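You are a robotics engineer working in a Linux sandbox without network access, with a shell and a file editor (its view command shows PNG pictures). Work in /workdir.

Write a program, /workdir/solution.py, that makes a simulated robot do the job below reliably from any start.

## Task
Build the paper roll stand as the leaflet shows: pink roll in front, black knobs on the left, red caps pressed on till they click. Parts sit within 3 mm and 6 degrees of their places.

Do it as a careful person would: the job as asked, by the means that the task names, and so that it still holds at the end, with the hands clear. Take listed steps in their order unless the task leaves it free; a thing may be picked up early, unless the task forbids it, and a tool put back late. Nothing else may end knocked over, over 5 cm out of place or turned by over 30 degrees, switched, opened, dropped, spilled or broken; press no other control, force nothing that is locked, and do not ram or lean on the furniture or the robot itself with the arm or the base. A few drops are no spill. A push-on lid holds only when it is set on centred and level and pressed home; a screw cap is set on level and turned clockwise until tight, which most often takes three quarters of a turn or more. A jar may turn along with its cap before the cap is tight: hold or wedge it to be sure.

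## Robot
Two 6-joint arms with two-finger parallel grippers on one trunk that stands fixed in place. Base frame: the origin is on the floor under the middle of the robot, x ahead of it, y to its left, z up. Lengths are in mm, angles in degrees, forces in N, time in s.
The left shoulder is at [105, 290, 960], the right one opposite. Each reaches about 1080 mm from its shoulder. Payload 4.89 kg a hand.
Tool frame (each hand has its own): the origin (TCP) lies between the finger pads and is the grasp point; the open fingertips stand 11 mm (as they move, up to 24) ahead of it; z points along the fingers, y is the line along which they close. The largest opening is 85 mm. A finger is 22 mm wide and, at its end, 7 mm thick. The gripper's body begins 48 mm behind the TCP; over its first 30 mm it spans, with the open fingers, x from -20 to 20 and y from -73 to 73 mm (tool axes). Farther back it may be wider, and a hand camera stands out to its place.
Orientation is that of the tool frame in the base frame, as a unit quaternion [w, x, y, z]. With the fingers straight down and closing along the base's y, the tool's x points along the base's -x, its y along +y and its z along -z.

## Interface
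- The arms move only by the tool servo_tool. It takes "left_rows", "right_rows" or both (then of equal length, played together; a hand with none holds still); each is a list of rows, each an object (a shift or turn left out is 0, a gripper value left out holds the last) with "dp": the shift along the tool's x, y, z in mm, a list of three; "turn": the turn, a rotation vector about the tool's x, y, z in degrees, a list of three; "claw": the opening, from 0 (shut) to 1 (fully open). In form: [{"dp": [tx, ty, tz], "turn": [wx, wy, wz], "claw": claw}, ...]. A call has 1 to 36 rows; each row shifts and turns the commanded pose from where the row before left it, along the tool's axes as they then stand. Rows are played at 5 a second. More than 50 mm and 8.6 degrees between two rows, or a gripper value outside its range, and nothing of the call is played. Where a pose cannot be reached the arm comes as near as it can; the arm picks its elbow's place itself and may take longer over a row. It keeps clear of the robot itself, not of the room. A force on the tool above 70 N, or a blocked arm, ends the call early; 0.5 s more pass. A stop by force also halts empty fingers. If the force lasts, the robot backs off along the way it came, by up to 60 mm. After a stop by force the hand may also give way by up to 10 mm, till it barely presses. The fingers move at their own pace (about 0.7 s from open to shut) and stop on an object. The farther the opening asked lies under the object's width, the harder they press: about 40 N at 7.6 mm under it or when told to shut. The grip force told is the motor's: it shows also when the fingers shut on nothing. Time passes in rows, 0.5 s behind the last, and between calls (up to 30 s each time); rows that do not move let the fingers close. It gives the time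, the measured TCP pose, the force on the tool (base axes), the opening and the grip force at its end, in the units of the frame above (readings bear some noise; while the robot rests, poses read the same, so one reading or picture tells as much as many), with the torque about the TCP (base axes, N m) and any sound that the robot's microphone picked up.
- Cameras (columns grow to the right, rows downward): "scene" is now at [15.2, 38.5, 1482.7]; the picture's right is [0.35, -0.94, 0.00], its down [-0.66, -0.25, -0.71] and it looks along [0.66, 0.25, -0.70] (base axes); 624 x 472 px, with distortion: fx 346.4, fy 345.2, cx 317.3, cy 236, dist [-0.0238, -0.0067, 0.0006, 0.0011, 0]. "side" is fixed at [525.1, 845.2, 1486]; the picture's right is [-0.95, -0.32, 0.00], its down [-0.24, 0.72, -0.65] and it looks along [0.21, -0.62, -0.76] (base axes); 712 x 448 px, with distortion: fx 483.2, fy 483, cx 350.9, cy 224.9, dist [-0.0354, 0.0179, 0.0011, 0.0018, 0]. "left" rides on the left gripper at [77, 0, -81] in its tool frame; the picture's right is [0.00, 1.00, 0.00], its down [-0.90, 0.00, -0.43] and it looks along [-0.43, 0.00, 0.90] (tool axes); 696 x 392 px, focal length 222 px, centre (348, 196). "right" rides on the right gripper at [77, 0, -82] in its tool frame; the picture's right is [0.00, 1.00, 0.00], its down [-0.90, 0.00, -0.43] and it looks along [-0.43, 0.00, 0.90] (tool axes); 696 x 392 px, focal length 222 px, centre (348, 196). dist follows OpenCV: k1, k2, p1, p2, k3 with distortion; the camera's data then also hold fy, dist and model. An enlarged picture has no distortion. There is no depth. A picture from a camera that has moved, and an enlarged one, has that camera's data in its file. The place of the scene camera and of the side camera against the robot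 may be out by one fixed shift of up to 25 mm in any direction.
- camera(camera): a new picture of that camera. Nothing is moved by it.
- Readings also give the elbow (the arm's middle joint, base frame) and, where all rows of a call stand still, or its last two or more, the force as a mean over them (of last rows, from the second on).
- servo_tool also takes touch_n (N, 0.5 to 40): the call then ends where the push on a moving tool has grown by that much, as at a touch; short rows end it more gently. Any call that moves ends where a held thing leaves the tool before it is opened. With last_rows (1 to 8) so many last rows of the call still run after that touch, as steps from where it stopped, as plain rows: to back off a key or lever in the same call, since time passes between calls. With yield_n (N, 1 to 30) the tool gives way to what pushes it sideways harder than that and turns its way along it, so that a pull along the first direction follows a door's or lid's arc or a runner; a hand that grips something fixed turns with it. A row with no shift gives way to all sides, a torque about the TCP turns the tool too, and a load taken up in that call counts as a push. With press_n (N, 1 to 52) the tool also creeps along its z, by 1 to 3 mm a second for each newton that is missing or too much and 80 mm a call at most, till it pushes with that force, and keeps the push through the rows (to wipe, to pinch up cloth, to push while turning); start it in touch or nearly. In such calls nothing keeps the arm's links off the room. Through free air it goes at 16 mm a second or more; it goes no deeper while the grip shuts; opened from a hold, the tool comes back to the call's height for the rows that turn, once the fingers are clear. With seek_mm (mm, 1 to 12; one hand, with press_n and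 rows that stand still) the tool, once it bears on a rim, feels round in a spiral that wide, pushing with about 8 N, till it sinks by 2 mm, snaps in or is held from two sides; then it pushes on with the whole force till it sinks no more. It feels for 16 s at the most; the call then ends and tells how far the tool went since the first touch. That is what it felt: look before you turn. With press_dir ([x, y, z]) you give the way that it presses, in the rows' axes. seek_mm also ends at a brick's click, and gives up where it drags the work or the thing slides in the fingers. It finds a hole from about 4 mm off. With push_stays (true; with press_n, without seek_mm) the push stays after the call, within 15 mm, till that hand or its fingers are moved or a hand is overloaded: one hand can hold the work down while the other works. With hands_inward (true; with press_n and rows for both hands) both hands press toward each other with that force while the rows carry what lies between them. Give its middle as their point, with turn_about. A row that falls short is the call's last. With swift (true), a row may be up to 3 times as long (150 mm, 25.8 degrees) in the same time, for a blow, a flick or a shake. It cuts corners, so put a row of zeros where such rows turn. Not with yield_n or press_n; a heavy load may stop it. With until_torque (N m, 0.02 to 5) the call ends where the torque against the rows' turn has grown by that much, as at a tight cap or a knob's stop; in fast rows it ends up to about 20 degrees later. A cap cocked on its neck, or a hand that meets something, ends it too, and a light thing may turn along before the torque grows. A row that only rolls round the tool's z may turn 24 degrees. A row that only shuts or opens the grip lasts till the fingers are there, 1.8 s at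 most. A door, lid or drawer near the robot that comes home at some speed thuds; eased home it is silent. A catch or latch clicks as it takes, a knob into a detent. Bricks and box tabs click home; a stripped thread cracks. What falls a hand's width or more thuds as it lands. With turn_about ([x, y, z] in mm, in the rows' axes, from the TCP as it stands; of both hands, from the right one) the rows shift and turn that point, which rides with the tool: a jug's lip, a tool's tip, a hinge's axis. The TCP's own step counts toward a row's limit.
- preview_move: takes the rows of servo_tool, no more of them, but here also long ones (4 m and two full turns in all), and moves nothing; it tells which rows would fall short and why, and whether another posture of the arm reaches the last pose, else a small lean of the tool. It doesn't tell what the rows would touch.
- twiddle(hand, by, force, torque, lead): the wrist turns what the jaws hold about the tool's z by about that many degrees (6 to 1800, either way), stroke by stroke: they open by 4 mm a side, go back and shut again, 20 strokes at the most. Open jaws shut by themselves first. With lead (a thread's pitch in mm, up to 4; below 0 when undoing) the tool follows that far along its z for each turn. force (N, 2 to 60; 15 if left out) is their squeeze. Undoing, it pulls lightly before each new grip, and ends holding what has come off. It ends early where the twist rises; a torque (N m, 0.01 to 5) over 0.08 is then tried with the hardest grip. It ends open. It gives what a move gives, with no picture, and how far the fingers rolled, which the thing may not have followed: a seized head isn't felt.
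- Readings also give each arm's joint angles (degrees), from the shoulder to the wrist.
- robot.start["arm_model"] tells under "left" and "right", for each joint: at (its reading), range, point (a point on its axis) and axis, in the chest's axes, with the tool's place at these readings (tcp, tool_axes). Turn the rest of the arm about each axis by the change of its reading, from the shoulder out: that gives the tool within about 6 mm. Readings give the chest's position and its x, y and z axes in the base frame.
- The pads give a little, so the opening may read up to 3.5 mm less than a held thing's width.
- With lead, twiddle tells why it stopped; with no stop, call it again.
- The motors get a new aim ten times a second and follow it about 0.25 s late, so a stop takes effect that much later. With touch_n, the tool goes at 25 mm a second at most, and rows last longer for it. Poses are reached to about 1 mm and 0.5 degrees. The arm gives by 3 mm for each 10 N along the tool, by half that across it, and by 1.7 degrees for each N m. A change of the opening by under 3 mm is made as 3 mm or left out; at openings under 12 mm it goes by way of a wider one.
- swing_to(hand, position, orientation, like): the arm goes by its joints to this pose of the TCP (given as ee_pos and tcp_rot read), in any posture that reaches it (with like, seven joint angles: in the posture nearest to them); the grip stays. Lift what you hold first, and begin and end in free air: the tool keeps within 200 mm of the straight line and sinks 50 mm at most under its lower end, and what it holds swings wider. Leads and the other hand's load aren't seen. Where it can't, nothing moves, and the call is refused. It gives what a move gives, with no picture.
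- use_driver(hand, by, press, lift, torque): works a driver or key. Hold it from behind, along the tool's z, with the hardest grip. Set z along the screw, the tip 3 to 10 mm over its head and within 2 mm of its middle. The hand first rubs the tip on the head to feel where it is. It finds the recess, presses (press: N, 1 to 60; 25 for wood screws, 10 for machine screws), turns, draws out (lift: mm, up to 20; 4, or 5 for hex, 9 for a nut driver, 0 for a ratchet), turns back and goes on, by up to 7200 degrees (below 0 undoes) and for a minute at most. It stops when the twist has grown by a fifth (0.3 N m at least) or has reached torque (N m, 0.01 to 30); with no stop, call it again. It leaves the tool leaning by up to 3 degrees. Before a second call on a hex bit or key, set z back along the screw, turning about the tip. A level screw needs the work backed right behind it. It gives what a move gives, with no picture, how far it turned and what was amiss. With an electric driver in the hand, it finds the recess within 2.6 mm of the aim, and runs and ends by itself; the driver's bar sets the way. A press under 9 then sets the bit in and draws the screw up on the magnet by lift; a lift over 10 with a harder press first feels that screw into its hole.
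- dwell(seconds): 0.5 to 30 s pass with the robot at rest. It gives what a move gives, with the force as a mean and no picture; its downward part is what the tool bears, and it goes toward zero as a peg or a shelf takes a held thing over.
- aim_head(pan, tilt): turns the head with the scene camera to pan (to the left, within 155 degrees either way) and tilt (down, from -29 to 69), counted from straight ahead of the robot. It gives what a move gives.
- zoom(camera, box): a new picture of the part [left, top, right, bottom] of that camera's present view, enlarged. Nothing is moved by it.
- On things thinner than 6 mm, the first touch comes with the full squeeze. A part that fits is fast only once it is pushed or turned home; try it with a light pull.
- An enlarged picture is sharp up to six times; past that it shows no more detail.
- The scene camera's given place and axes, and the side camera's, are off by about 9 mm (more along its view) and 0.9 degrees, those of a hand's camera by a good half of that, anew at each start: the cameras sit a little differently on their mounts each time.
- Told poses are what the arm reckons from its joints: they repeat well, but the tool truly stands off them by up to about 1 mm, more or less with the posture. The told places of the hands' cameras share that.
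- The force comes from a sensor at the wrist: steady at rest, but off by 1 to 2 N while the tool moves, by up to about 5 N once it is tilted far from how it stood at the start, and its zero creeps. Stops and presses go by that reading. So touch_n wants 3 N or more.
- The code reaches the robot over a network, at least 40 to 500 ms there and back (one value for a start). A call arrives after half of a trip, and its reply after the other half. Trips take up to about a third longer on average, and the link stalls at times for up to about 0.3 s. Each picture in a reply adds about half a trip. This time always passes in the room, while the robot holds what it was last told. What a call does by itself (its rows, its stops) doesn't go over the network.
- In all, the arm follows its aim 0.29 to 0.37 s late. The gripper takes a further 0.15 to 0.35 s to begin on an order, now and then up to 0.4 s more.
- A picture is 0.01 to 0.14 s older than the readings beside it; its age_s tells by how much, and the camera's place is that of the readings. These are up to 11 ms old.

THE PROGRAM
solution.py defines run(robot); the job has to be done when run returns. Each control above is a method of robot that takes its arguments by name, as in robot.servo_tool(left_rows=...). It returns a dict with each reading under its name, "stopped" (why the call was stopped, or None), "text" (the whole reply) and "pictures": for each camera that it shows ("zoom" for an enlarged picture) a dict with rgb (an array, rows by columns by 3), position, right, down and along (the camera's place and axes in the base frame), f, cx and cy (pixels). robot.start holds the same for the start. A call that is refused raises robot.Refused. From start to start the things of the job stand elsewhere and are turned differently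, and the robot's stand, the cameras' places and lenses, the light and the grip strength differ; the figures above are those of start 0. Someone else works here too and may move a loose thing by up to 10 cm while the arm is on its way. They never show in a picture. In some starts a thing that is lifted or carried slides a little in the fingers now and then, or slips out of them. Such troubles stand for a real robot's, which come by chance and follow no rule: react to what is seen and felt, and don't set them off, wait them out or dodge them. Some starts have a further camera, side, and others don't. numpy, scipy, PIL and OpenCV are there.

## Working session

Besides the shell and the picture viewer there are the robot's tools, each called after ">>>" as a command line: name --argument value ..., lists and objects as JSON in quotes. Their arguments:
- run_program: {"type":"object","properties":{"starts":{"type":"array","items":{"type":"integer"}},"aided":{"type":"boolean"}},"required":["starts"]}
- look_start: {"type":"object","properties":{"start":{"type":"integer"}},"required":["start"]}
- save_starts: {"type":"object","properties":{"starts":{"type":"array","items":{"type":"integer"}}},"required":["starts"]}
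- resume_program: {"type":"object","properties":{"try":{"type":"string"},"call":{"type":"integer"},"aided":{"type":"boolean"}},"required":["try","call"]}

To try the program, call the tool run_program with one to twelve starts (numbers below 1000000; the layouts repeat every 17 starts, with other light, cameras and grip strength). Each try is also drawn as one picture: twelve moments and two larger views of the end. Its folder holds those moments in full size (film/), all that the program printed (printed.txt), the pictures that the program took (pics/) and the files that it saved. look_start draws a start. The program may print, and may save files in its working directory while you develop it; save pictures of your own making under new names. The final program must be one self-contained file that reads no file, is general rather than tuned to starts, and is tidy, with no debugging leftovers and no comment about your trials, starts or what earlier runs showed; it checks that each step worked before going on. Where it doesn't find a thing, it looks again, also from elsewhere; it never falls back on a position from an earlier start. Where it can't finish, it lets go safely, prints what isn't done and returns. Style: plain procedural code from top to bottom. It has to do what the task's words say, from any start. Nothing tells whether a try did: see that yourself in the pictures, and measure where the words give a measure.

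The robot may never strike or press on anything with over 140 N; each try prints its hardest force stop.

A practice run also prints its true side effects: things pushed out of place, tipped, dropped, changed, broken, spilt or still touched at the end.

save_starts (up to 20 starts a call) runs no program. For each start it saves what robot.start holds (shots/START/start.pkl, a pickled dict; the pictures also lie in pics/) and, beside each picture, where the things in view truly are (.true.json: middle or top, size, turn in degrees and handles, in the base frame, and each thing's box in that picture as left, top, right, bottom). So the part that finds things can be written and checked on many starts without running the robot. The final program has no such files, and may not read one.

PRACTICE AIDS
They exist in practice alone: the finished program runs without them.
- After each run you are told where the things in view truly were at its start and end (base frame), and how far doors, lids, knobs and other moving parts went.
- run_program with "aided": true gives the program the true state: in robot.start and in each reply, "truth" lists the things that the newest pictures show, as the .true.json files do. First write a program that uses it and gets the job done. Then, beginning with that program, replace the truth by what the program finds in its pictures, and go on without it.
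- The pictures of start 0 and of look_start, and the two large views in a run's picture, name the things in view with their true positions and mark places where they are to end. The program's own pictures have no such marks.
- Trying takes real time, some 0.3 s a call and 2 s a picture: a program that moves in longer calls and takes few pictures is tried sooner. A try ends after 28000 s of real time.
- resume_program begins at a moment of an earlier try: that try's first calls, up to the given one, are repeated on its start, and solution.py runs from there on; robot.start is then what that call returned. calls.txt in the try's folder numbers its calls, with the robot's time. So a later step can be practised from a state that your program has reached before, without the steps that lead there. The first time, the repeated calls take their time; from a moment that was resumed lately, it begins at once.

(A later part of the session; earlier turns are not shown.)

```bash
cd /workdir && wc -l src/*.py dev/*.py && cat src/a_shapes.py src/b_motion.py
```

```text
   218 src/a_shapes.py
   177 src/b_motion.py
   273 src/c_vision.py
   141 src/d_search.py
   176 src/e_looking.py
   169 src/f_handling.py
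   150 src/g_stand.py
   162 src/h_rolls.py
    28 src/y_dev.py
    11 dev/build.py
    37 dev/lib0.py
    25 dev/m1.py
    33 dev/m2.py
    15 dev/m3.py
     8 dev/m4.py
    50 dev/m5.py
    40 dev/m6.py
    35 dev/meas.py
    13 dev/mont.py
  1513 dev/sol.py
    27 dev/t1.py
     6 dev/t_common.py
    11 dev/t_drag.py
    28 dev/t_frame.py
    13 dev/t_roll.py
    19 dev/t_survey.py
    44 dev/vt.py
  3422 total
"""Builds the paper roll stand: sides, bars, pink roll, brown roll, caps.

Lengths are in mm, angles in degrees, forces in N.  Poses are 4x4 matrices in the robot's base frame.
The stand's own frame has its origin under the middle of the base board, x to the right and y to the back.
"""
import itertools

import cv2
import numpy as np
from scipy.ndimage import map_coordinates
from scipy.spatial import ConvexHull
from scipy.spatial.transform import Rotation


class Trouble(Exception):
    """A step did not work out."""


W = {}  # what is known in this run: the robot, its readings, the parts


# ---------------------------------------------------------------- poses

X, Y, Z = np.eye(3)
inv = np.linalg.inv
norm = np.linalg.norm


def unit(v):
    v = np.asarray(v, float)
    return v / np.maximum(norm(v, axis=-1, keepdims=True), 1e-9)


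def shift(*v):
    T = np.eye(4)
    T[:3, 3] = np.ravel(v)
    return T


def turn(axis, angle=1.0):
    T = np.eye(4)
    T[:3, :3] = Rotation.from_rotvec(np.radians(angle) * np.asarray(axis, float)).as_matrix()
    return T


def frame(origin, z, y):
    """The pose at origin with its z along z and its y as near to y as it can be."""
    z = unit(z)
    y = unit(y - z * np.dot(y, z))
    T = shift(origin)
    T[:3, :3] = np.c_[np.cross(y, z), y, z]
    return T


def apply(T, points):
    return np.asarray(points, float) @ T[:3, :3].T + T[:3, 3]


def rotvec(T):
    return np.degrees(Rotation.from_matrix(T[:3, :3]).as_rotvec())


def heading(v):
    return np.degrees(np.arctan2(v[1], v[0]))


def wrap(angle, period=360):
    return (angle + period / 2) % period - period / 2


def apart(A, B):
    """Distance and angle between two poses."""
    return norm(A[:3, 3] - B[:3, 3]), norm(rotvec(inv(A) @ B))


def between(A, B, count, extra_turn=0):
    """Poses from A (left out) to B; the turn about the vertical may be made longer by extra_turn."""
    q = Rotation.from_matrix(B[:3, :3] @ A[:3, :3].T).as_quat()
    yaw = wrap(2 * np.degrees(np.arctan2(q[2], q[3])))
    lean = rotvec(turn(Z, -yaw) @ B @ inv(A))
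    poses = []
    for t in np.arange(1, count + 1) / count:
        T = turn(Z, t * (yaw + extra_turn)) @ turn(lean, t) @ A
        T[:3, 3] = A[:3, 3] + t * (B[:3, 3] - A[:3, 3])
        poses.append(T)
    return poses


# ---------------------------------------------------------------- shapes of the parts and of the gripper

def box(x0, x1, y0, y1, z0, z1):
    low, high = np.array([x0, y0, z0], float), np.array([x1, y1, z1], float)
    return None, (low + high) / 2, abs(high - low) / 2


def rod(axis, start, end, radius):
    half = np.full(3, float(radius))
    half[axis] = abs(end - start) / 2
    return axis, np.eye(3)[axis] * (start + end) / 2, half


BOTH = (-1, 1)
SOLIDS = {
    'base': [box(-115, 115, -100, 100, 0, 10), box(-72.6, 72.6, -100, 100, 0, 24)]
    + [box(93.4 * s, 115 * s, -100, 100, 0, 24) for s in BOTH]
    + [box(-115, 115, 85.4 * s, 100 * s, 0, 24) for s in BOTH],
    'side': [box(-10, 10, -w, w, 0, top) for w, top in ((85, 33), (64.5, 45), (55, 68), (25.3, 95))]
    + [box(-10, 10, a * s, b * s, 0, top) for a, b, top in ((77.5, 85, 45), (42.7, 55, 95)) for s in BOTH],
    'bar': [box(-106, 106, -6, 6, 8, 22), box(-72.4, 72.4, -6, 6, 0, 22)]
    + [box(93.6 * s, 106 * s, -6, 6, 0, 22) for s in BOTH],
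    'pink': [rod(0, -70, 70, 26)],
    'brown': [rod(0, -70, 70, 26)],
    'spindle': [rod(0, -20, 0, 13), rod(0, -1, 202, 8)],
    'cap': [rod(0, 0, 22, 13)],
    'rest': [box(-60, 60, -40, 40, 0, 22)],
    'cradle': [box(-50, 50, -72, 72, 0, 20)],
    'leaflet': [box(-400, 400, 15 * k, 200, 0, 45 * (k + 1)) for k in range(6)],
    'neighbours': [box(0, 300, -300, 300, 0, 100)],
}
SIDE_PROFILE = [(23.05, 95), (25.35, 90.5), (25.35, 72.3), (29.7, 68), (38.3, 68), (42.65, 72.3), (42.65, 90.5),
                (44.95, 95), (55, 95), (55, 45), (63.5, 45), (64.5, 43.5), (64.5, 33), (77.5, 33), (77.5, 43.5),
                (78.5, 45), (85, 45), (85, 0.6)]
BAR_PROFILE = [(106, 22), (106, 0), (94.6, 0), (93.6, 2), (93.6, 8), (72.4, 8), (72.4, 2), (71.4, 0)]
WIDTH = {'side': 20, 'bar': 12, 'pink': 52, 'brown': 52, 'spindle': 16, 'cap': 26}

SIDE_X, SIDE_Z = 83, 10  # the places of the parts in the stand's frame
BAR_Y, BAR_Z = 71, 35
AXLE_Y, AXLE_Z = 34, 86
KNOB_X, CAP_X = -94, 94


def fingertip(opening):
    """How far the fingertips stand ahead of the TCP."""
    return np.sqrt(57.15 ** 2 - (opening / 2 - 5.2) ** 2) - 32.8


def gripper_solids(opening):
    h, tip = opening / 2, fingertip(opening)
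    solids = [box(-15, 15, -42, 42, -105, -48), rod(2, -200, -101, 39), box(-55, -30, -13, 13, -121, -83)]
    for s in BOTH:
        solids += [box(-11, 11, s * h, s * (h + 7.3), tip - 37.5, tip),
                   box(-7.5, 7.5, s * (h + 6), s * (h + 13.7), tip - 37.5, tip - 6.5),
                   box(-14, 14, s * (h + 1), s * (h + 32), tip - 52, tip - 35),
                   box(-19, 19, s * 9, s * max(h + 32, 67), -95, tip - 45)]
    return solids


def skin(solids, fine=5.0):
    """Points on the surfaces of solids, closer together on small ones."""
    points = []
    for axis, centre, half in solids:
        gap = fine * (1 if half.min() < 8 else 2.2)
        grid = np.stack(np.meshgrid(*[np.linspace(-1, 1, int(np.ceil(2 * h / gap)) + 1) for h in half]), -1)
        grid = grid[abs(grid).max(-1) == 1]
        if axis is not None:
            across = np.arange(3) != axis
            grid[:, across] = unit(grid[:, across]) * abs(grid[:, across]).max(1, keepdims=True)
        points.append(centre + grid * half)
    return np.vstack(points)


SKIN = {kind: skin(solids) for kind, solids in SOLIDS.items()}
BOUNDS = {kind: (points.min(0), points.max(0)) for kind, points in SKIN.items()}
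HAND_SKIN = {}


def hand_skin(opening):
    key = int(round(opening))
    if key not in HAND_SKIN:
        HAND_SKIN[key] = skin(gripper_solids(key) + [box(35, 98, -13, 13, -116, -84)])
    return HAND_SKIN[key]


def distance(solids, points):
    """Signed distance from points to the nearest of the solids."""
    nearest = np.full(len(points), np.inf)
    for axis, centre, half in solids:
        p = points - centre
        d = abs(p) - half
        if axis is not None:
            d = np.c_[d[:, axis], norm(np.delete(p, axis, 1), axis=1) - half[axis - 1]]
        nearest = np.minimum(nearest, norm(np.maximum(d, 0), axis=1) + np.minimum(d.max(1), 0))
    return nearest


def blocked(solids, eye, points, grow):
    """For each point, whether one of the solids, grown by that much, lies between it and the eye."""
    ray = points - eye
    ray[abs(ray) < 1e-9] = 1e-9
    hit = np.zeros(len(points), bool)
    for axis, centre, half in solids:
        start, size = eye - centre, half + grow
        a, b = (-size - start) / ray, (size - start) / ray
        enter, leave = np.minimum(a, b).max(1), np.maximum(a, b).min(1)
        if axis is not None:
            o, d = np.delete(start, axis), np.delete(ray, axis, 1)
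            length = (d * d).sum(1)
            middle = -(d @ o) / length
            room = middle ** 2 - (o @ o - size[axis - 1] ** 2) / length
            root = np.sqrt(np.maximum(room, 0))
            enter, leave = np.maximum(enter, middle - root), np.minimum(leave, middle + root)
        hit |= (enter < leave) & (enter < 1) & (leave > 0)
    return hit


def gap_to_parts(points, skip=(), limit=40.0):
    """The least distance from points to the known things, at most limit."""
    least = limit
    for name, part in W['parts'].items():
        if name not in skip:
            local = apply(inv(part['T']), points)
            low, high = BOUNDS[part['kind']]
            near = ((local > low - least) & (local < high + least)).all(1) if least > 0 else np.ones(len(local), bool)
            if near.any():
                least = min(least, distance(SOLIDS[part['kind']], local[near]).min())
    return least


# ---------------------------------------------------------------- the arms

HANDS = ('left', 'right')
UPPER_ARM, FOREARM, WRIST_OFFSET, WRIST_LINK, WRIST_TO_TCP = 425, 392, 134, 100, 242


def other(hand):
    return HANDS[hand == 'left']


def shoulder(hand):
    return np.array(W['model'][hand]['point'][0]) + W['chest']


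def posture(hand, T):
    """Reach to spare, the roll of the last joint, and the places of the wrist's two joints."""
    side = 1 if hand == 'left' else -1
    z = T[:3, 2]
    wrist = T[:3, 3] - WRIST_TO_TCP * z
    out = wrist - shoulder(hand)
    pan = np.arctan2(out[1], out[0]) + side * np.arcsin(min(1, WRIST_OFFSET / norm(out[:2])))
    ahead, across = np.array([np.cos(pan), np.sin(pan), 0]), np.array([-np.sin(pan), np.cos(pan), 0])
    link = np.cross(z, across)
    if norm(link) < 0.35:
        return -100.0, 0.0, wrist, wrist
    link = unit(link)
    joint = out - WRIST_LINK * link
    spare = UPPER_ARM + FOREARM - np.hypot(joint @ ahead, joint[2]) if norm(out[:2]) > 330 else -100.0
    roll = np.degrees(np.arctan2(np.cross(T[:3, 0], link) @ z, -link @ T[:3, 0]))
    return spare, roll, wrist, wrist - WRIST_LINK * link


def spare_reach(hand, T):
    spare, roll = posture(hand, T)[:2]
    return min(spare, 2 * (170 - abs(roll)))


def drawn_in(hand, T, spare=10):
    """The pose T, brought toward the shoulder if it lies out of reach."""
    for _ in range(6):
        lack = spare - posture(hand, T)[0]
        if lack < 0.5 or lack == spare + 100:
            break
        T = shift(unit((shoulder(hand) - T[:3, 3]) * [1, 1, 0]) * lack) @ T
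    return T


def clearance(hand, T, opening, skip=(), limit=40.0):
    """The least distance of the gripper and the wrist from the table and the known things."""
    points = apply(T, hand_skin(opening))
    joints = np.array(posture(hand, T)[2:])
    wrist = min(gap_to_parts(joints, skip, limit + 70), joints[:, 2].min() - W['table']) - 70
    return min(gap_to_parts(points, skip, limit), wrist, points[:, 2].min() - W['table'] + 2)


def take_in(reply):
    if 'left_ee_pos' not in reply:
        return reply
    W['reply'] = reply
    for hand in HANDS:
        w, x, y, z = reply[hand + '_tcp_rot']
        T = shift(reply[hand + '_ee_pos'])
        T[:3, :3] = Rotation.from_quat([x, y, z, w]).as_matrix()
        arm = W[hand]
        arm.update(T=T, opening=reply[hand + '_gripper_width'], force=np.array(reply[hand + '_force'], float))
        for name, in_hand in arm['load'].items():
            W['parts'][name]['T'] = T @ in_hand
    return reply


def call(control, **arguments):
    try:
        reply = take_in(getattr(W['robot'], control)(**arguments))
    except W['robot'].Refused as refusal:
        raise Trouble(f'{control} was refused: {refusal}')
    dev_call(control, arguments, reply)  # DEV
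    return reply


def rows_for(start, poses):
    rows = []
    for T in poses:
        step = inv(start) @ T
        rows.append({'dp': step[:3, 3].tolist(), 'turn': rotvec(step).tolist()})
        start = T
    return rows


def settle_aim(hand, weight):
    """Rows start from the commanded pose, which is not told: keep an estimate of it near the readings."""
    arm = W[hand]
    error = inv(arm['aim']) @ arm['T']
    arm['aim'] = arm['aim'] @ shift(weight * error[:3, 3]) @ turn(rotvec(error), weight)


def play(hand, poses, opening=None, loaded=False, **options):
    """Moves the tool through closely spaced poses; returns why it was stopped, if it was."""
    arm = W[hand]
    poses = list(poses) + [poses[-1]] * (0 if options else 2)
    for first in range(0, len(poses), 36):
        batch = poses[first:first + 36]
        rows = rows_for(arm['aim'], batch)
        if opening is not None:
            rows[0]['claw'] = float(np.clip(opening / 85, 0, 1))
        reply = call('servo_tool', **{hand + '_rows': rows}, **options)
        arm['aim'] = batch[-1]
        if reply['stopped'] or 'press_n' in options:
            arm['aim'], arm['samples'] = arm['T'], 0
            return reply['stopped']
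    if not loaded:
        far_off = apart(arm['aim'], arm['T'])[0] > 3
        arm['samples'] = 1 if far_off else min(arm['samples'] + 1, 6)
        settle_aim(hand, 1 / arm['samples'])
    return None


def spaced(A, B, step, extra_turn=0):
    length, angle = apart(A, B)
    angle = abs(extra_turn) + angle
    return between(A, B, int(max(length / step, angle / min(7, step / 4), 0.5) + 0.999), extra_turn)


def slide(hand, T, step=20.0, **options):
    """Straight to T."""
    return play(hand, spaced(W[hand]['aim'], T, step), **options)


def set_fingers(hand, opening):
    call('servo_tool', **{hand + '_rows': [{'claw': float(np.clip(opening / 85, 0, 1))}, {}, {}]})


def room_at(hand, T, opening):
    """Clearance of the hand and of what it carries, with the tool at T."""
    load = W[hand]['load']
    room = clearance(hand, T, opening, load, 25)
    for name, in_hand in load.items():
        points = apply(T @ in_hand, SKIN[W['parts'][name]['kind']][::3])
        room = min(room, gap_to_parts(points, [*load, 'leaflet'], 25), points[:, 2].min() - W['table'])
    return room


def route(hand, goal, opening):
    """Legs up, across and down to the goal, no higher than it takes to keep clear of the known things."""
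    start = W[hand]['aim']
    ends = min(room_at(hand, start, opening), room_at(hand, goal, opening))
    step = 30 if W[hand]['load'] else 45
    lowest = min(start[2, 3], goal[2, 3])
    for rise in (0, 30, 60, 90, 130, 170, 220, 280):
        up, over = (drawn_in(hand, shift(0, 0, max(0, lowest + rise - T[2, 3])) @ T, 5) for T in (start, goal))
        for extra_turn in (0, 360, -360):
            across = [drawn_in(hand, T, 5) for T in spaced(up, over, step * 0.8, extra_turn)]
            spares, rolls = np.array([posture(hand, T)[:2] for T in [start] + across + [goal]]).T
            if abs(np.diff(rolls)).max() < 90 and abs(rolls[1:]).max() < 173 and spares[1:].min() > 0:
                break
        else:
            continue
        wanted = min(18, ends - 1) if rise == 0 else 18
        if all(room_at(hand, T, opening) > wanted for T in [up] + across):
            legs = [spaced(start, up, step), across, spaced(over, goal, step)]
            if all(room_at(hand, T, opening) > min(5, ends - 1) for T in legs[0] + legs[2]):
                return [leg for leg, a in zip(legs, (start, up, over)) if max(apart(a, leg[-1])) > 0.2]
    raise Trouble(f'no clear way for the {hand} hand')


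def travel(hand, goal, opening=None):
    """Goes to the goal through free air."""
    widest = max(W[hand]['opening'], opening or 0)
    legs = route(hand, goal, widest)
    for leg in legs:
        if play(hand, leg, opening):
            raise Trouble(f'the {hand} hand was stopped on its way')
    if not legs and opening is not None:
        set_fingers(hand, opening)
    if apart(W[hand]['T'], goal)[0] > 8:
        raise Trouble(f'the {hand} hand fell short of its goal')
```

```bash
cd /workdir && cat src/c_vision.py src/d_search.py
```

```text
# ---------------------------------------------------------------- pictures

MOUNT = frame([77, 0, -81], [-0.4301, 0, 0.9028], [-0.9028, 0, -0.4301])
FOCAL, COLUMNS, ROWS = 222.0, 696, 392
ON_TABLE = np.eye(6)[[0, 1, 5]]  # freedoms of a fit: shifts along, then turns about the three axes
ON_LEVEL = np.eye(6)[[0, 1, 2, 5]]
ANY_WAY = np.eye(6)


def make_view(picture, hand=None):
    rgb = np.asarray(picture['rgb'])
    f, cx, cy = picture['f'], picture['cx'] - 0.5, picture['cy'] - 0.5
    if picture.get('dist') is not None:
        lens = np.array([[f, 0, cx], [0, picture.get('fy', f), cy], [0, 0, 1]])
        rgb = cv2.undistort(rgb, lens, np.array(picture['dist']), None, np.array([[f, 0, cx], [0, f, cy], [0, 0, 1]]))
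    view = {'f': f, 'centre': np.array([cx, cy]), 'size': np.array(rgb.shape[1::-1]), 'hand': hand,
            'image': cv2.GaussianBlur(rgb.astype(np.float32), (0, 0), 0.8)}
    if hand:
        view.update(tool=W[hand]['T'], opening=W[hand]['opening'], T=W[hand]['T'] @ W[hand]['mount'])
    else:
        view['T'] = frame(picture['position'], picture['along'], np.array(picture['down']))
    dev_view(view, rgb)  # DEV
    return view


def project(view, points):
    q = (points - view['T'][:3, 3]) @ view['T'][:3, :3]
    depth = np.maximum(q[..., 2], 1.0)
    return view['f'] * q[..., :2] / depth[..., None] + view['centre'], depth


def in_picture(view, pixels, border=3):
    return ((pixels > border) & (pixels < view['size'] - 1 - border)).all(-1)


def snap(hand, points=None, margin=12.0):
    """A picture of the hand's camera, enlarged round the points if some are given."""
    if points is not None:
        whole = {'T': W[hand]['T'] @ W[hand]['mount'], 'f': FOCAL, 'centre': np.array([COLUMNS, ROWS]) / 2}
        pixels, depth = project(whole, np.asarray(points))
        pad = (margin * FOCAL / depth)[:, None]
        low = np.clip((pixels - pad).min(0), 0, [COLUMNS, ROWS])
        high = np.clip((pixels + pad).max(0), 0, [COLUMNS, ROWS])
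        half = np.array([COLUMNS, ROWS]) / 2 * max(*((high - low) / [COLUMNS, ROWS]), 0.2)
        if half[0] < 0.45 * COLUMNS:
            middle = np.clip((low + high) / 2, half, [COLUMNS, ROWS] - half)
            corners = [int(round(v)) for v in (*(middle - half), *(middle + half))]
            return make_view(call('zoom', camera=hand, box=corners)['pictures']['zoom'], hand)
    return make_view(call('camera', camera=hand)['pictures'][hand], hand)


def along_lines(lines, gap):
    """Points and directions along straight edges."""
    points, directions = [np.zeros((0, 3))], [np.zeros((0, 3))]
    for a, b in np.array(lines, float):
        count = max(1, int(round(norm(b - a) / gap)))
        points.append(a + (b - a) * ((np.arange(count) + 0.5) / count)[:, None])
        directions.append(np.tile(unit(b - a), (count, 1)))
    return np.vstack(points), np.vstack(directions)


def along_circles(circles, gap):
    """Points and directions along circles round the x axis."""
    points, directions = [], []
    for x, radius in circles:
        a = np.linspace(0, 2 * np.pi, int(2 * np.pi * radius / gap), endpoint=False)
        points.append(np.c_[np.full(len(a), x), radius * np.cos(a), radius * np.sin(a)])
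        directions.append(np.c_[0 * a, -np.sin(a), np.cos(a)])
    return np.vstack(points), np.vstack(directions)


def plate_edges(half_profile, half_thickness, order):
    """Edges of a plate with a mirrored profile; order sorts (across, along, up) into (x, y, z)."""
    profile = half_profile + [(-a, b) for a, b in half_profile[::-1]]
    lines = [((-half_thickness, *p), (half_thickness, *p)) for p in profile]
    for p, q in zip(profile, profile[1:] + profile[:1]):
        if norm(np.subtract(p, q)) > 5.5:
            lines += [((s * half_thickness, *p), (s * half_thickness, *q)) for s in BOTH]
    return along_lines(np.array(lines)[..., order], 3.5)


def base_edges():
    lines = []
    for s in BOTH:
        lines += [((-106, 100 * s, z), (106, 100 * s, z)) for z in (0, 24)]
        lines += [((115 * s, -91, z), (115 * s, 91, z)) for z in (0, 24)]
        lines += [((x * s, -84, 24), (x * s, 84, 24)) for x in (72.65, 93.45)]
        lines += [((74 * s, 85.43 * t, 24), (92 * s, 85.43 * t, 24)) for t in BOTH]
    return along_lines(lines, 5)


def finger_edges(opening):
    h, lines = opening / 2, []
    for s in BOTH:
        lines += [((-10.88, s * h, -18.6), (-10.88, s * h, 5.4)), ((-6, s * h, 11.36), (6, s * h, 11.36)),
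                  ((10.88, s * (h + 6.69), -23.6), (10.88, s * (h + 6.69), 5.4)),
                  ((10.88, s * (h + 1.6), -23.6), (10.88, s * (h + 1.6), 5.4)),
                  ((10.88, s * (h + 2), -25.97), (10.88, s * (h + 6.5), -25.97)),
                  ((9.58, s * (h + 1.5), 10.06), (9.58, s * (h + 6), 10.06))]
    return along_lines(lines, 1.0)


ROLL_EDGES = along_circles([(70 * s, r) for s in BOTH for r in (26, 9.5)], 3)
EDGES = {'base': base_edges(), 'side': plate_edges(SIDE_PROFILE, 10, [0, 1, 2]),
         'bar': plate_edges(BAR_PROFILE, 6, [1, 0, 2]), 'pink': ROLL_EDGES, 'brown': ROLL_EDGES,
         'spindle': along_circles([(-19.5, 12.5), (0, 13), (200, 8)], 2), 'cap': along_circles([(0, 13), (21.5, 12.5)], 2)}


def own_edges(kind, T, view):
    """The edges of a part at T that face the camera: points on them and their directions."""
    points, directions = EDGES[kind]
    eye = apply(inv(T), view['T'][:3, 3])
    for axis, centre, half in SOLIDS[kind]:
        if axis is not None and norm(eye[1:]) > half[1] + 1:
            around = np.arctan2(eye[2], eye[1]) + np.arccos(half[1] / norm(eye[1:])) * np.array(BOTH)
            rim = half[1] * np.c_[np.cos(around), np.sin(around)]
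            lines = [((centre[0] - half[0] + 2, *p), (centre[0] + half[0] - 2, *p)) for p in rim]
            more = along_lines(lines, 2 if half[0] < 20 else 4)
            points, directions = np.vstack([points, more[0]]), np.vstack([directions, more[1]])
    seen = ~blocked(SOLIDS[kind], eye, points, -0.7 if kind in ('spindle', 'cap') else -0.25)
    return apply(T, points[seen]), directions[seen] @ T[:3, :3].T


def outline(kind, T, view, skip=None):
    """The edges of a part at T that the view shows; with skip, the other known parts hide them too."""
    if kind == 'fingers':
        points, directions = finger_edges(view['opening'])
        return apply(T, points), directions @ T[:3, :3].T
    if kind == 'stand':
        change = T @ inv(W['parts']['base']['T'])
        members = [name for name in W['built'] if W['parts'][name]['kind'] in ('side', 'bar')]
        edges = [outline(W['parts'][name]['kind'], W['parts'][name]['T'], view, [name]) for name in ['base', *members]]
        return apply(change, np.vstack([e[0] for e in edges])), np.vstack([e[1] for e in edges]) @ change[:3, :3].T
    points, directions = own_edges(kind, T, view)
    seen = ~hidden(view, points, skip)
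    return points[seen], directions[seen]


def hidden(view, points, skip):
    covers = [(gripper_solids(view['opening']), view['tool'], 1.2)] if view['hand'] else []
    if skip is not None:
        covers += [(SOLIDS[p['kind']], p['T'], 0.6) for name, p in W['parts'].items()
                   if name not in skip and p['kind'] in EDGES]
    out = ~in_picture(view, project(view, points)[0])
    for solids, T, grow in covers:
        back = inv(T)
        out |= blocked(solids, apply(back, view['T'][:3, 3]), apply(back, points), grow)
    return out


def edge_normals(view, points, directions):
    pixels, depth = project(view, points)
    tangent = unit(project(view, points + 0.1 * directions)[0] - pixels)
    return pixels, tangent[..., ::-1] * [-1, 1], depth


def edge_offsets(view, pixels, normals, reach):
    """How far along each normal the picture's nearest strong edge lies, and whether there is one."""
    steps = np.arange(-int(2 * reach) - 3, int(2 * reach) + 3.1) / 2
    spots = pixels[:, None] + steps[:, None] * normals[:, None]
    colours = np.stack([map_coordinates(view['image'][..., k], [spots[..., 1], spots[..., 0]], order=1, mode='nearest')
                        for k in range(3)], -1)
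    slope = norm(colours[:, 2:] - colours[:, :-2], axis=-1)
    a, b, c, steps = slope[:, :-2], slope[:, 1:-1], slope[:, 2:], steps[2:-2]
    merit = np.where((b >= a) & (b > c) & (b > 4.5), np.sqrt(b) * np.exp(-(steps / reach) ** 2), 0)
    best = np.arange(len(pixels)), merit.argmax(1)
    a, b, c = a[best], b[best], c[best]
    return steps[best[1]] + 0.25 * (a - c) / np.minimum(a - 2 * b + c, -1e-6), merit[best] > 0


def fit(kind, T, views, freedom=ON_TABLE, skip=None, axes=None, reaches=(5, 3.5, 2.5, 1.5, 1, 1)):
    """Moves a part's pose until its edges lie on those in the views; gives the pose and the share that agree.

    The freedoms count along the given axes (a pose, whose origin is the pivot), else upright at the part.
    """
    agree = 0.0
    axes = shift(T[:3, 3]) if axes is None else axes
    shifts, turns = freedom[:, :3] @ axes[:3, :3].T, freedom[:, 3:] @ axes[:3, :3].T
    for reach in reaches:
        slopes, offsets, scales, total = [], [], [], 0
        for view in views:
            points, directions = outline(kind, T, view, skip)
            if len(points) < 5:
                continue
            pixels, normals, depth = edge_normals(view, points, directions)
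            span = max(1.5, reach * view['f'] / np.median(depth))
            offset, found = edge_offsets(view, pixels, normals, span)
            speeds = shifts[:, None] + np.cross(np.radians(turns)[:, None], points - axes[:3, 3])
            slope = 100 * ((project(view, points + 0.01 * speeds)[0] - pixels) * normals).sum(-1).T
            slopes.append(slope[found])
            offsets.append(offset[found])
            scales.append(np.full(found.sum(), max(0.45, span / 4)))
            total += len(points)
        if sum(map(len, offsets)) < 12:
            return T, 0.0
        slopes, offsets, scales = np.vstack(slopes), np.concatenate(offsets), np.concatenate(scales)
        change = np.zeros(len(freedom))
        for narrow in (2.0, 1.4, 1.0, 1.0):
            weights = 1 / (1 + ((offsets - slopes @ change) / (narrow * scales)) ** 2)
            weighted = slopes.T * weights
            change = np.linalg.solve(weighted @ slopes + 0.5 * np.eye(len(freedom)), weighted @ offsets)
        T = shift(axes[:3, 3] + change @ shifts) @ turn(change @ turns) @ shift(-axes[:3, 3]) @ T
        agree = (abs(offsets - slopes @ change) < 1.5 * scales).sum() / total
    return T, agree


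def edge_map(view, blur):
    """The picture's edges as a field of doubled angles, each of about unit strength."""
    if ('edges', blur) not in view:
        gx, gy = (cv2.Sobel(view['image'], cv2.CV_32F, *d, scale=1 / 8) for d in ((1, 0), (0, 1)))
        xx, yy, xy = (gx * gx).sum(-1), (gy * gy).sum(-1), (gx * gy).sum(-1)
        strength = xx + yy
        field = np.dstack([xx - yy, 2 * xy]) / (strength + 0.3 * cv2.dilate(strength, np.ones((5, 5))) + 30)[..., None]
        view['edges', blur] = cv2.GaussianBlur(field, (0, 0), blur)
    return view['edges', blur]


def sample(view, image, pixels):
    spots = np.clip(np.rint(pixels), 0, view['size'] - 1).astype(int)
    return image[spots[..., 1], spots[..., 0]]


def edge_scores(view, points, directions, offsets, blur):
    """For each of many offsets of the points, the sum of how well they lie on the picture's edges."""
    n = edge_normals(view, points + offsets.mean(0), directions)[1]
    doubled = np.c_[n[:, 0] ** 2 - n[:, 1] ** 2, 2 * n[:, 0] * n[:, 1]]
    pixels = project(view, points + offsets[:, None])[0]
    return ((sample(view, edge_map(view, blur), pixels) * doubled).sum(-1) * in_picture(view, pixels)).sum(1)


def fit_widely(kind, T, views, freedom, skip, axes, far=15, angle=6):
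    """Like fit, but if that is in doubt, it tries shifts and turns up to these limits to start from."""
    best = fit(kind, T, views, freedom, skip, axes)
    if best[1] > 0.85:
        return best
    shifts = [row[:3] @ axes[:3, :3].T for row in freedom if row[:3].any()][:2]
    pivots = [row[3:] @ axes[:3, :3].T for row in freedom if row[3:].any()][-1:]
    steps = np.arange(-far, far + 0.1, max(1.5, far / 40))
    offsets = np.array(list(itertools.product(steps, repeat=len(shifts)))) @ shifts
    edges = [outline(kind, T, view, skip) for view in views]
    found = []
    for a in np.arange(-angle, angle + 0.1, max(1.5, angle / 18)) if pivots else [0]:
        change = shift(axes[:3, 3]) @ turn((pivots or [Z])[0], a) @ shift(-axes[:3, 3])
        scores = np.zeros(len(offsets))
        for view, (points, directions) in zip(views, edges):
            keep = slice(None, None, 1 + len(points) // 150)
            if len(points):
                scores += edge_scores(view, apply(change, points[keep]), directions[keep] @ change[:3, :3].T, offsets, 2.5)
        found.append((scores.max(), shift(offsets[scores.argmax()]), change))
    for _, moved, turned in sorted(found, key=lambda item: -item[0])[:4]:
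        trial = fit(kind, moved @ turned @ T, views, freedom, skip, moved @ axes, (3.5, 2.5, 1.5, 1, 1))
        if trial[1] > best[1] + 0.03:
            best = trial
    return best


def calibrate_camera(hand):
    """Finds how the hand's camera sits on its mount from a picture of the open fingers."""
    W[hand]['mount'] = MOUNT
    view = make_view(call('zoom', camera=hand, box=[174, 196, 522, 392])['pictures']['zoom'], hand)
    tool = view['tool']
    points, directions = outline('fingers', tool, view)
    offsets = np.array(list(itertools.product(np.arange(-16, 16.1, 1.0), repeat=3)))
    scores = np.concatenate([edge_scores(view, points[::2], directions[::2], part, 2.0)
                             for part in np.array_split(offsets, 12)])
    fits = [fit('fingers', shift(offsets[k]) @ tool, [view], ANY_WAY, reaches=(1.2, 1, 0.8, 0.6, 0.5, 0.4, 0.4, 0.4))
            for k in np.argsort(-scores)[:8]]
    seen_at, agree = max(fits, key=lambda result: result[1])
    W[hand]['mount'] = inv(seen_at) @ view['T']
    log('camera', hand, (inv(MOUNT) @ W[hand]['mount'])[:3, 3], rotvec(inv(MOUNT) @ W[hand]['mount']), agree)  # DEV
    return agree > 0.6 and apart(MOUNT, W[hand]['mount'])[1] < 4


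# ---------------------------------------------------------------- finding the parts

COLOURS = {  # hue from, hue to, least saturation, with the table taken as grey
    'base': (8, 40, 0.22), 'side': (22, 46, 0.25), 'brown': (22, 46, 0.3), 'bar': (195, 240, 0.3),
    'pink': (318, 358, 0.3), 'cap': (-9, 14, 0.38)}
CORE = {  # points well inside a part, where a picture must show its colour; the first is its middle
    'base': [(x, y, 24) for x in (0, -55, 55) for y in (0, -80, 80)],
    'side': [(0, 0, 47), (0, 0, 85)] + [(0, y * s, z) for y, z in ((72, 15), (40, 12), (45, 58)) for s in BOTH],
    'bar': [(x, 0, 13) for x in (0, -98, 98, -60, 60, -30, 30)],
    'pink': [(0, 0, 0)] + [(x, y, 0) for x in (-45, 45, 0) for y in (-17, 17)],
    'spindle': [(-10, 0, 0), (-10, 6, 0), (-10, -6, 0), (-14, 0, 0)],
    'cap': [(11, 0, 0), (16, 0, 0), (6, 0, 0), (11, 6, 0), (11, -6, 0), (11, 0, 6), (11, 0, -6)]}
CORE['brown'] = CORE['pink']
LIES = {  # the ways a part can rest on the table, each with the turn after which it looks the same
    'base': [(np.eye(4), 180)],
    'side': [(np.eye(4), 180), (shift(0, 0, 10) @ turn(Y, 90), 360)],
    'bar': [(np.eye(4), 180), (shift(0, 0, 6) @ turn(X, 90), 360), (shift(0, 0, 22) @ turn(X, 180), 180)],
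    'pink': [(shift(0, 0, 33), 180), (shift(0, 0, 26), 180)],
    'spindle': [(shift(0, 0, 22), 360), (shift(0, 0, 13) @ turn(Y, 1.4), 360)],
    'cap': [(turn(Y, -90), 1), (shift(0, 0, 13), 180)]}
LIES['brown'] = LIES['pink']
GOOD_FIT = {'base': 0.5, 'side': 0.45, 'bar': 0.5, 'pink': 0.45, 'brown': 0.45, 'spindle': 0.5, 'cap': 0.5}


def table_white(views):
    """The colour of the bare table in a camera's pictures: the middle one of their dull pixels."""
    colours = np.vstack([v['image'][:int(0.7 * v['size'][1]):4, ::4].reshape(-1, 3) for v in views]) + 1
    white = np.median(colours, 0)
    for _ in range(2):
        balanced = colours / white
        dull = (balanced.min(1) > 0.82 * balanced.max(1)) & (balanced.min(1) > 0.6)
        white = np.median(colours[dull], 0) if dull.any() else white
    return white


def gripper_mask(view):
    if 'gripper' not in view:
        view['gripper'] = np.zeros(view['size'][::-1], np.uint8)
        for solid in gripper_solids(view['opening']) if view['hand'] else []:
            pixels, depth = project(view, apply(view['tool'], skin([solid], 10)))
            if (depth > 8).sum() > 2:
                hull = cv2.convexHull(np.rint(pixels[depth > 8]).astype(np.int32))
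                cv2.fillConvexPoly(view['gripper'], hull, 1)
    return view['gripper'] > 0


def colour_map(view, kind):
    """1 where the picture has the part's colour, -1 where it shows bare table, else 0."""
    if ('colour', kind) not in view:
        white = view['white'] if 'white' in view else W[view['hand']]['white']
        hue, strength, value = cv2.split(cv2.cvtColor(view['image'] / white.astype(np.float32), cv2.COLOR_RGB2HSV))
        if kind == 'spindle':
            own = (value < 0.62) & (strength < 0.3)
        else:
            low, high, least = COLOURS[kind]
            own = ((hue - low) % 360 < high - low) & (strength > least) & (value > 0.25)
        bare = (strength < (0.25 if kind == 'spindle' else 0.16)) & (value > 0.7)
        view['colour', kind] = (own.astype(np.int8) - bare) * ~gripper_mask(view)
    return view['colour', kind]


def colour_at(view, kind, points):
    pixels = project(view, points)[0]
    return sample(view, colour_map(view, kind), pixels) * in_picture(view, pixels)


def colour_agrees(kind, T, views):
    marks = np.array([colour_at(view, kind, apply(T, CORE[kind])) for view in views])
    return (marks > 0).any(0).mean() > 0.55 and (marks < 0).mean() < 0.15


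def is_taken(points, skip):
    taken = np.zeros(len(points), bool)
    for name, part in W['parts'].items():
        if name not in skip and part['kind'] in EDGES:
            taken |= distance(SOLIDS[part['kind']], apply(inv(part['T']), points)) < 2
    return taken


def guesses(kind, views, middle, radius, lie, skip, step):
    """Likely poses of a part that rests in the given way, best first."""
    rest, period = lie
    rest = shift(-apply(rest, CORE[kind][0]) * [1, 1, 0]) @ rest
    grid = np.arange(-radius, radius + 1, step)
    spots = np.stack(np.meshgrid(middle[0] + grid, middle[1] + grid, [W['table']]), -1).reshape(-1, 3)
    middles = spots + apply(rest, CORE[kind][0])
    marks = np.array([colour_at(view, kind, middles) for view in views])
    likely = np.flatnonzero((marks > 0).any(0) & (marks >= 0).all(0))
    spots = spots[likely[~is_taken(middles[likely], skip)]]
    found = []
    for yaw in np.arange(0, period, 1.5 if kind == 'spindle' else 3):
        T = turn(Z, yaw) @ rest
        alive, misses = spots, np.zeros(len(spots))
        for point in apply(T, CORE[kind][1:]):
            marks = np.array([colour_at(view, kind, alive + point) for view in views])
            misses = misses + ~(marks > 0).any(0) + 2 * (marks < 0).any(0)
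            alive, misses = alive[misses < 3], misses[misses < 3]
        for x in (15, 60, 100, 140, 185) if kind == 'spindle' else ():
            alive = alive[np.any([colour_at(view, kind, alive + apply(T, [x, 0, 0])) < 0 for view in views], 0)]
        cells = np.floor(alive[:, :2] / 140) @ [1, 100]
        for cell in np.unique(cells):
            group = alive[cells == cell]
            centre = group.mean(0)
            score, count = np.zeros(len(group)), 0
            for view in views:
                points, directions = own_edges(kind, shift(centre) @ T, view)
                pixels = project(view, points)[0]
                keep = np.flatnonzero(in_picture(view, pixels) & ~sample(view, gripper_mask(view), pixels))
                keep = keep[::1 + len(points) // 110]
                if len(keep):
                    score += edge_scores(view, points[keep], directions[keep], group - centre, 1.4)
                    count += len(keep)
            found += [(score[k] / (count + 50), shift(group[k]) @ T) for k in np.argsort(-score)[:3]]
    chosen = []
    for _, T in sorted(found, key=lambda item: -item[0])[:400]:
        if len(chosen) < 10 and all(norm(apply(T, CORE[kind]) - apply(C, CORE[kind]), axis=1).max() > 9 for C in chosen):
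            chosen.append(T)
    return chosen


def search(kind, names, views, middle, radius, lies=None, step=3.0):
    """Looks for the named parts of one kind; those that it finds are entered, and their names given."""
    for name in names:
        W['parts'].pop(name, None)
    freedom = ON_LEVEL if kind in ('pink', 'brown') else ON_TABLE
    poses = [T for lie in lies or LIES[kind][:1] for T in guesses(kind, views, middle, radius, lie, (), step)]
    done = []
    for name in names:
        poses = [T for T in poses if not is_taken(apply(T, CORE[kind]), ()).any()]
        fits = [fit(kind, T, views, freedom, ()) for T in poses]
        fits = [(T, agree) for T, agree in fits
                if colour_agrees(kind, T, views) and not is_taken(apply(T, CORE[kind]), ()).any()]
        T, agree = max(fits, key=lambda result: result[1], default=(None, 0))
        log('search', name, T if T is None else T[:3, 3], np.sort([f[1] for f in fits])[::-1][:10])  # DEV
        if agree < GOOD_FIT[kind]:
            break
        W['parts'][name] = {'kind': kind, 'T': T}
        done.append(name)
    return done
```

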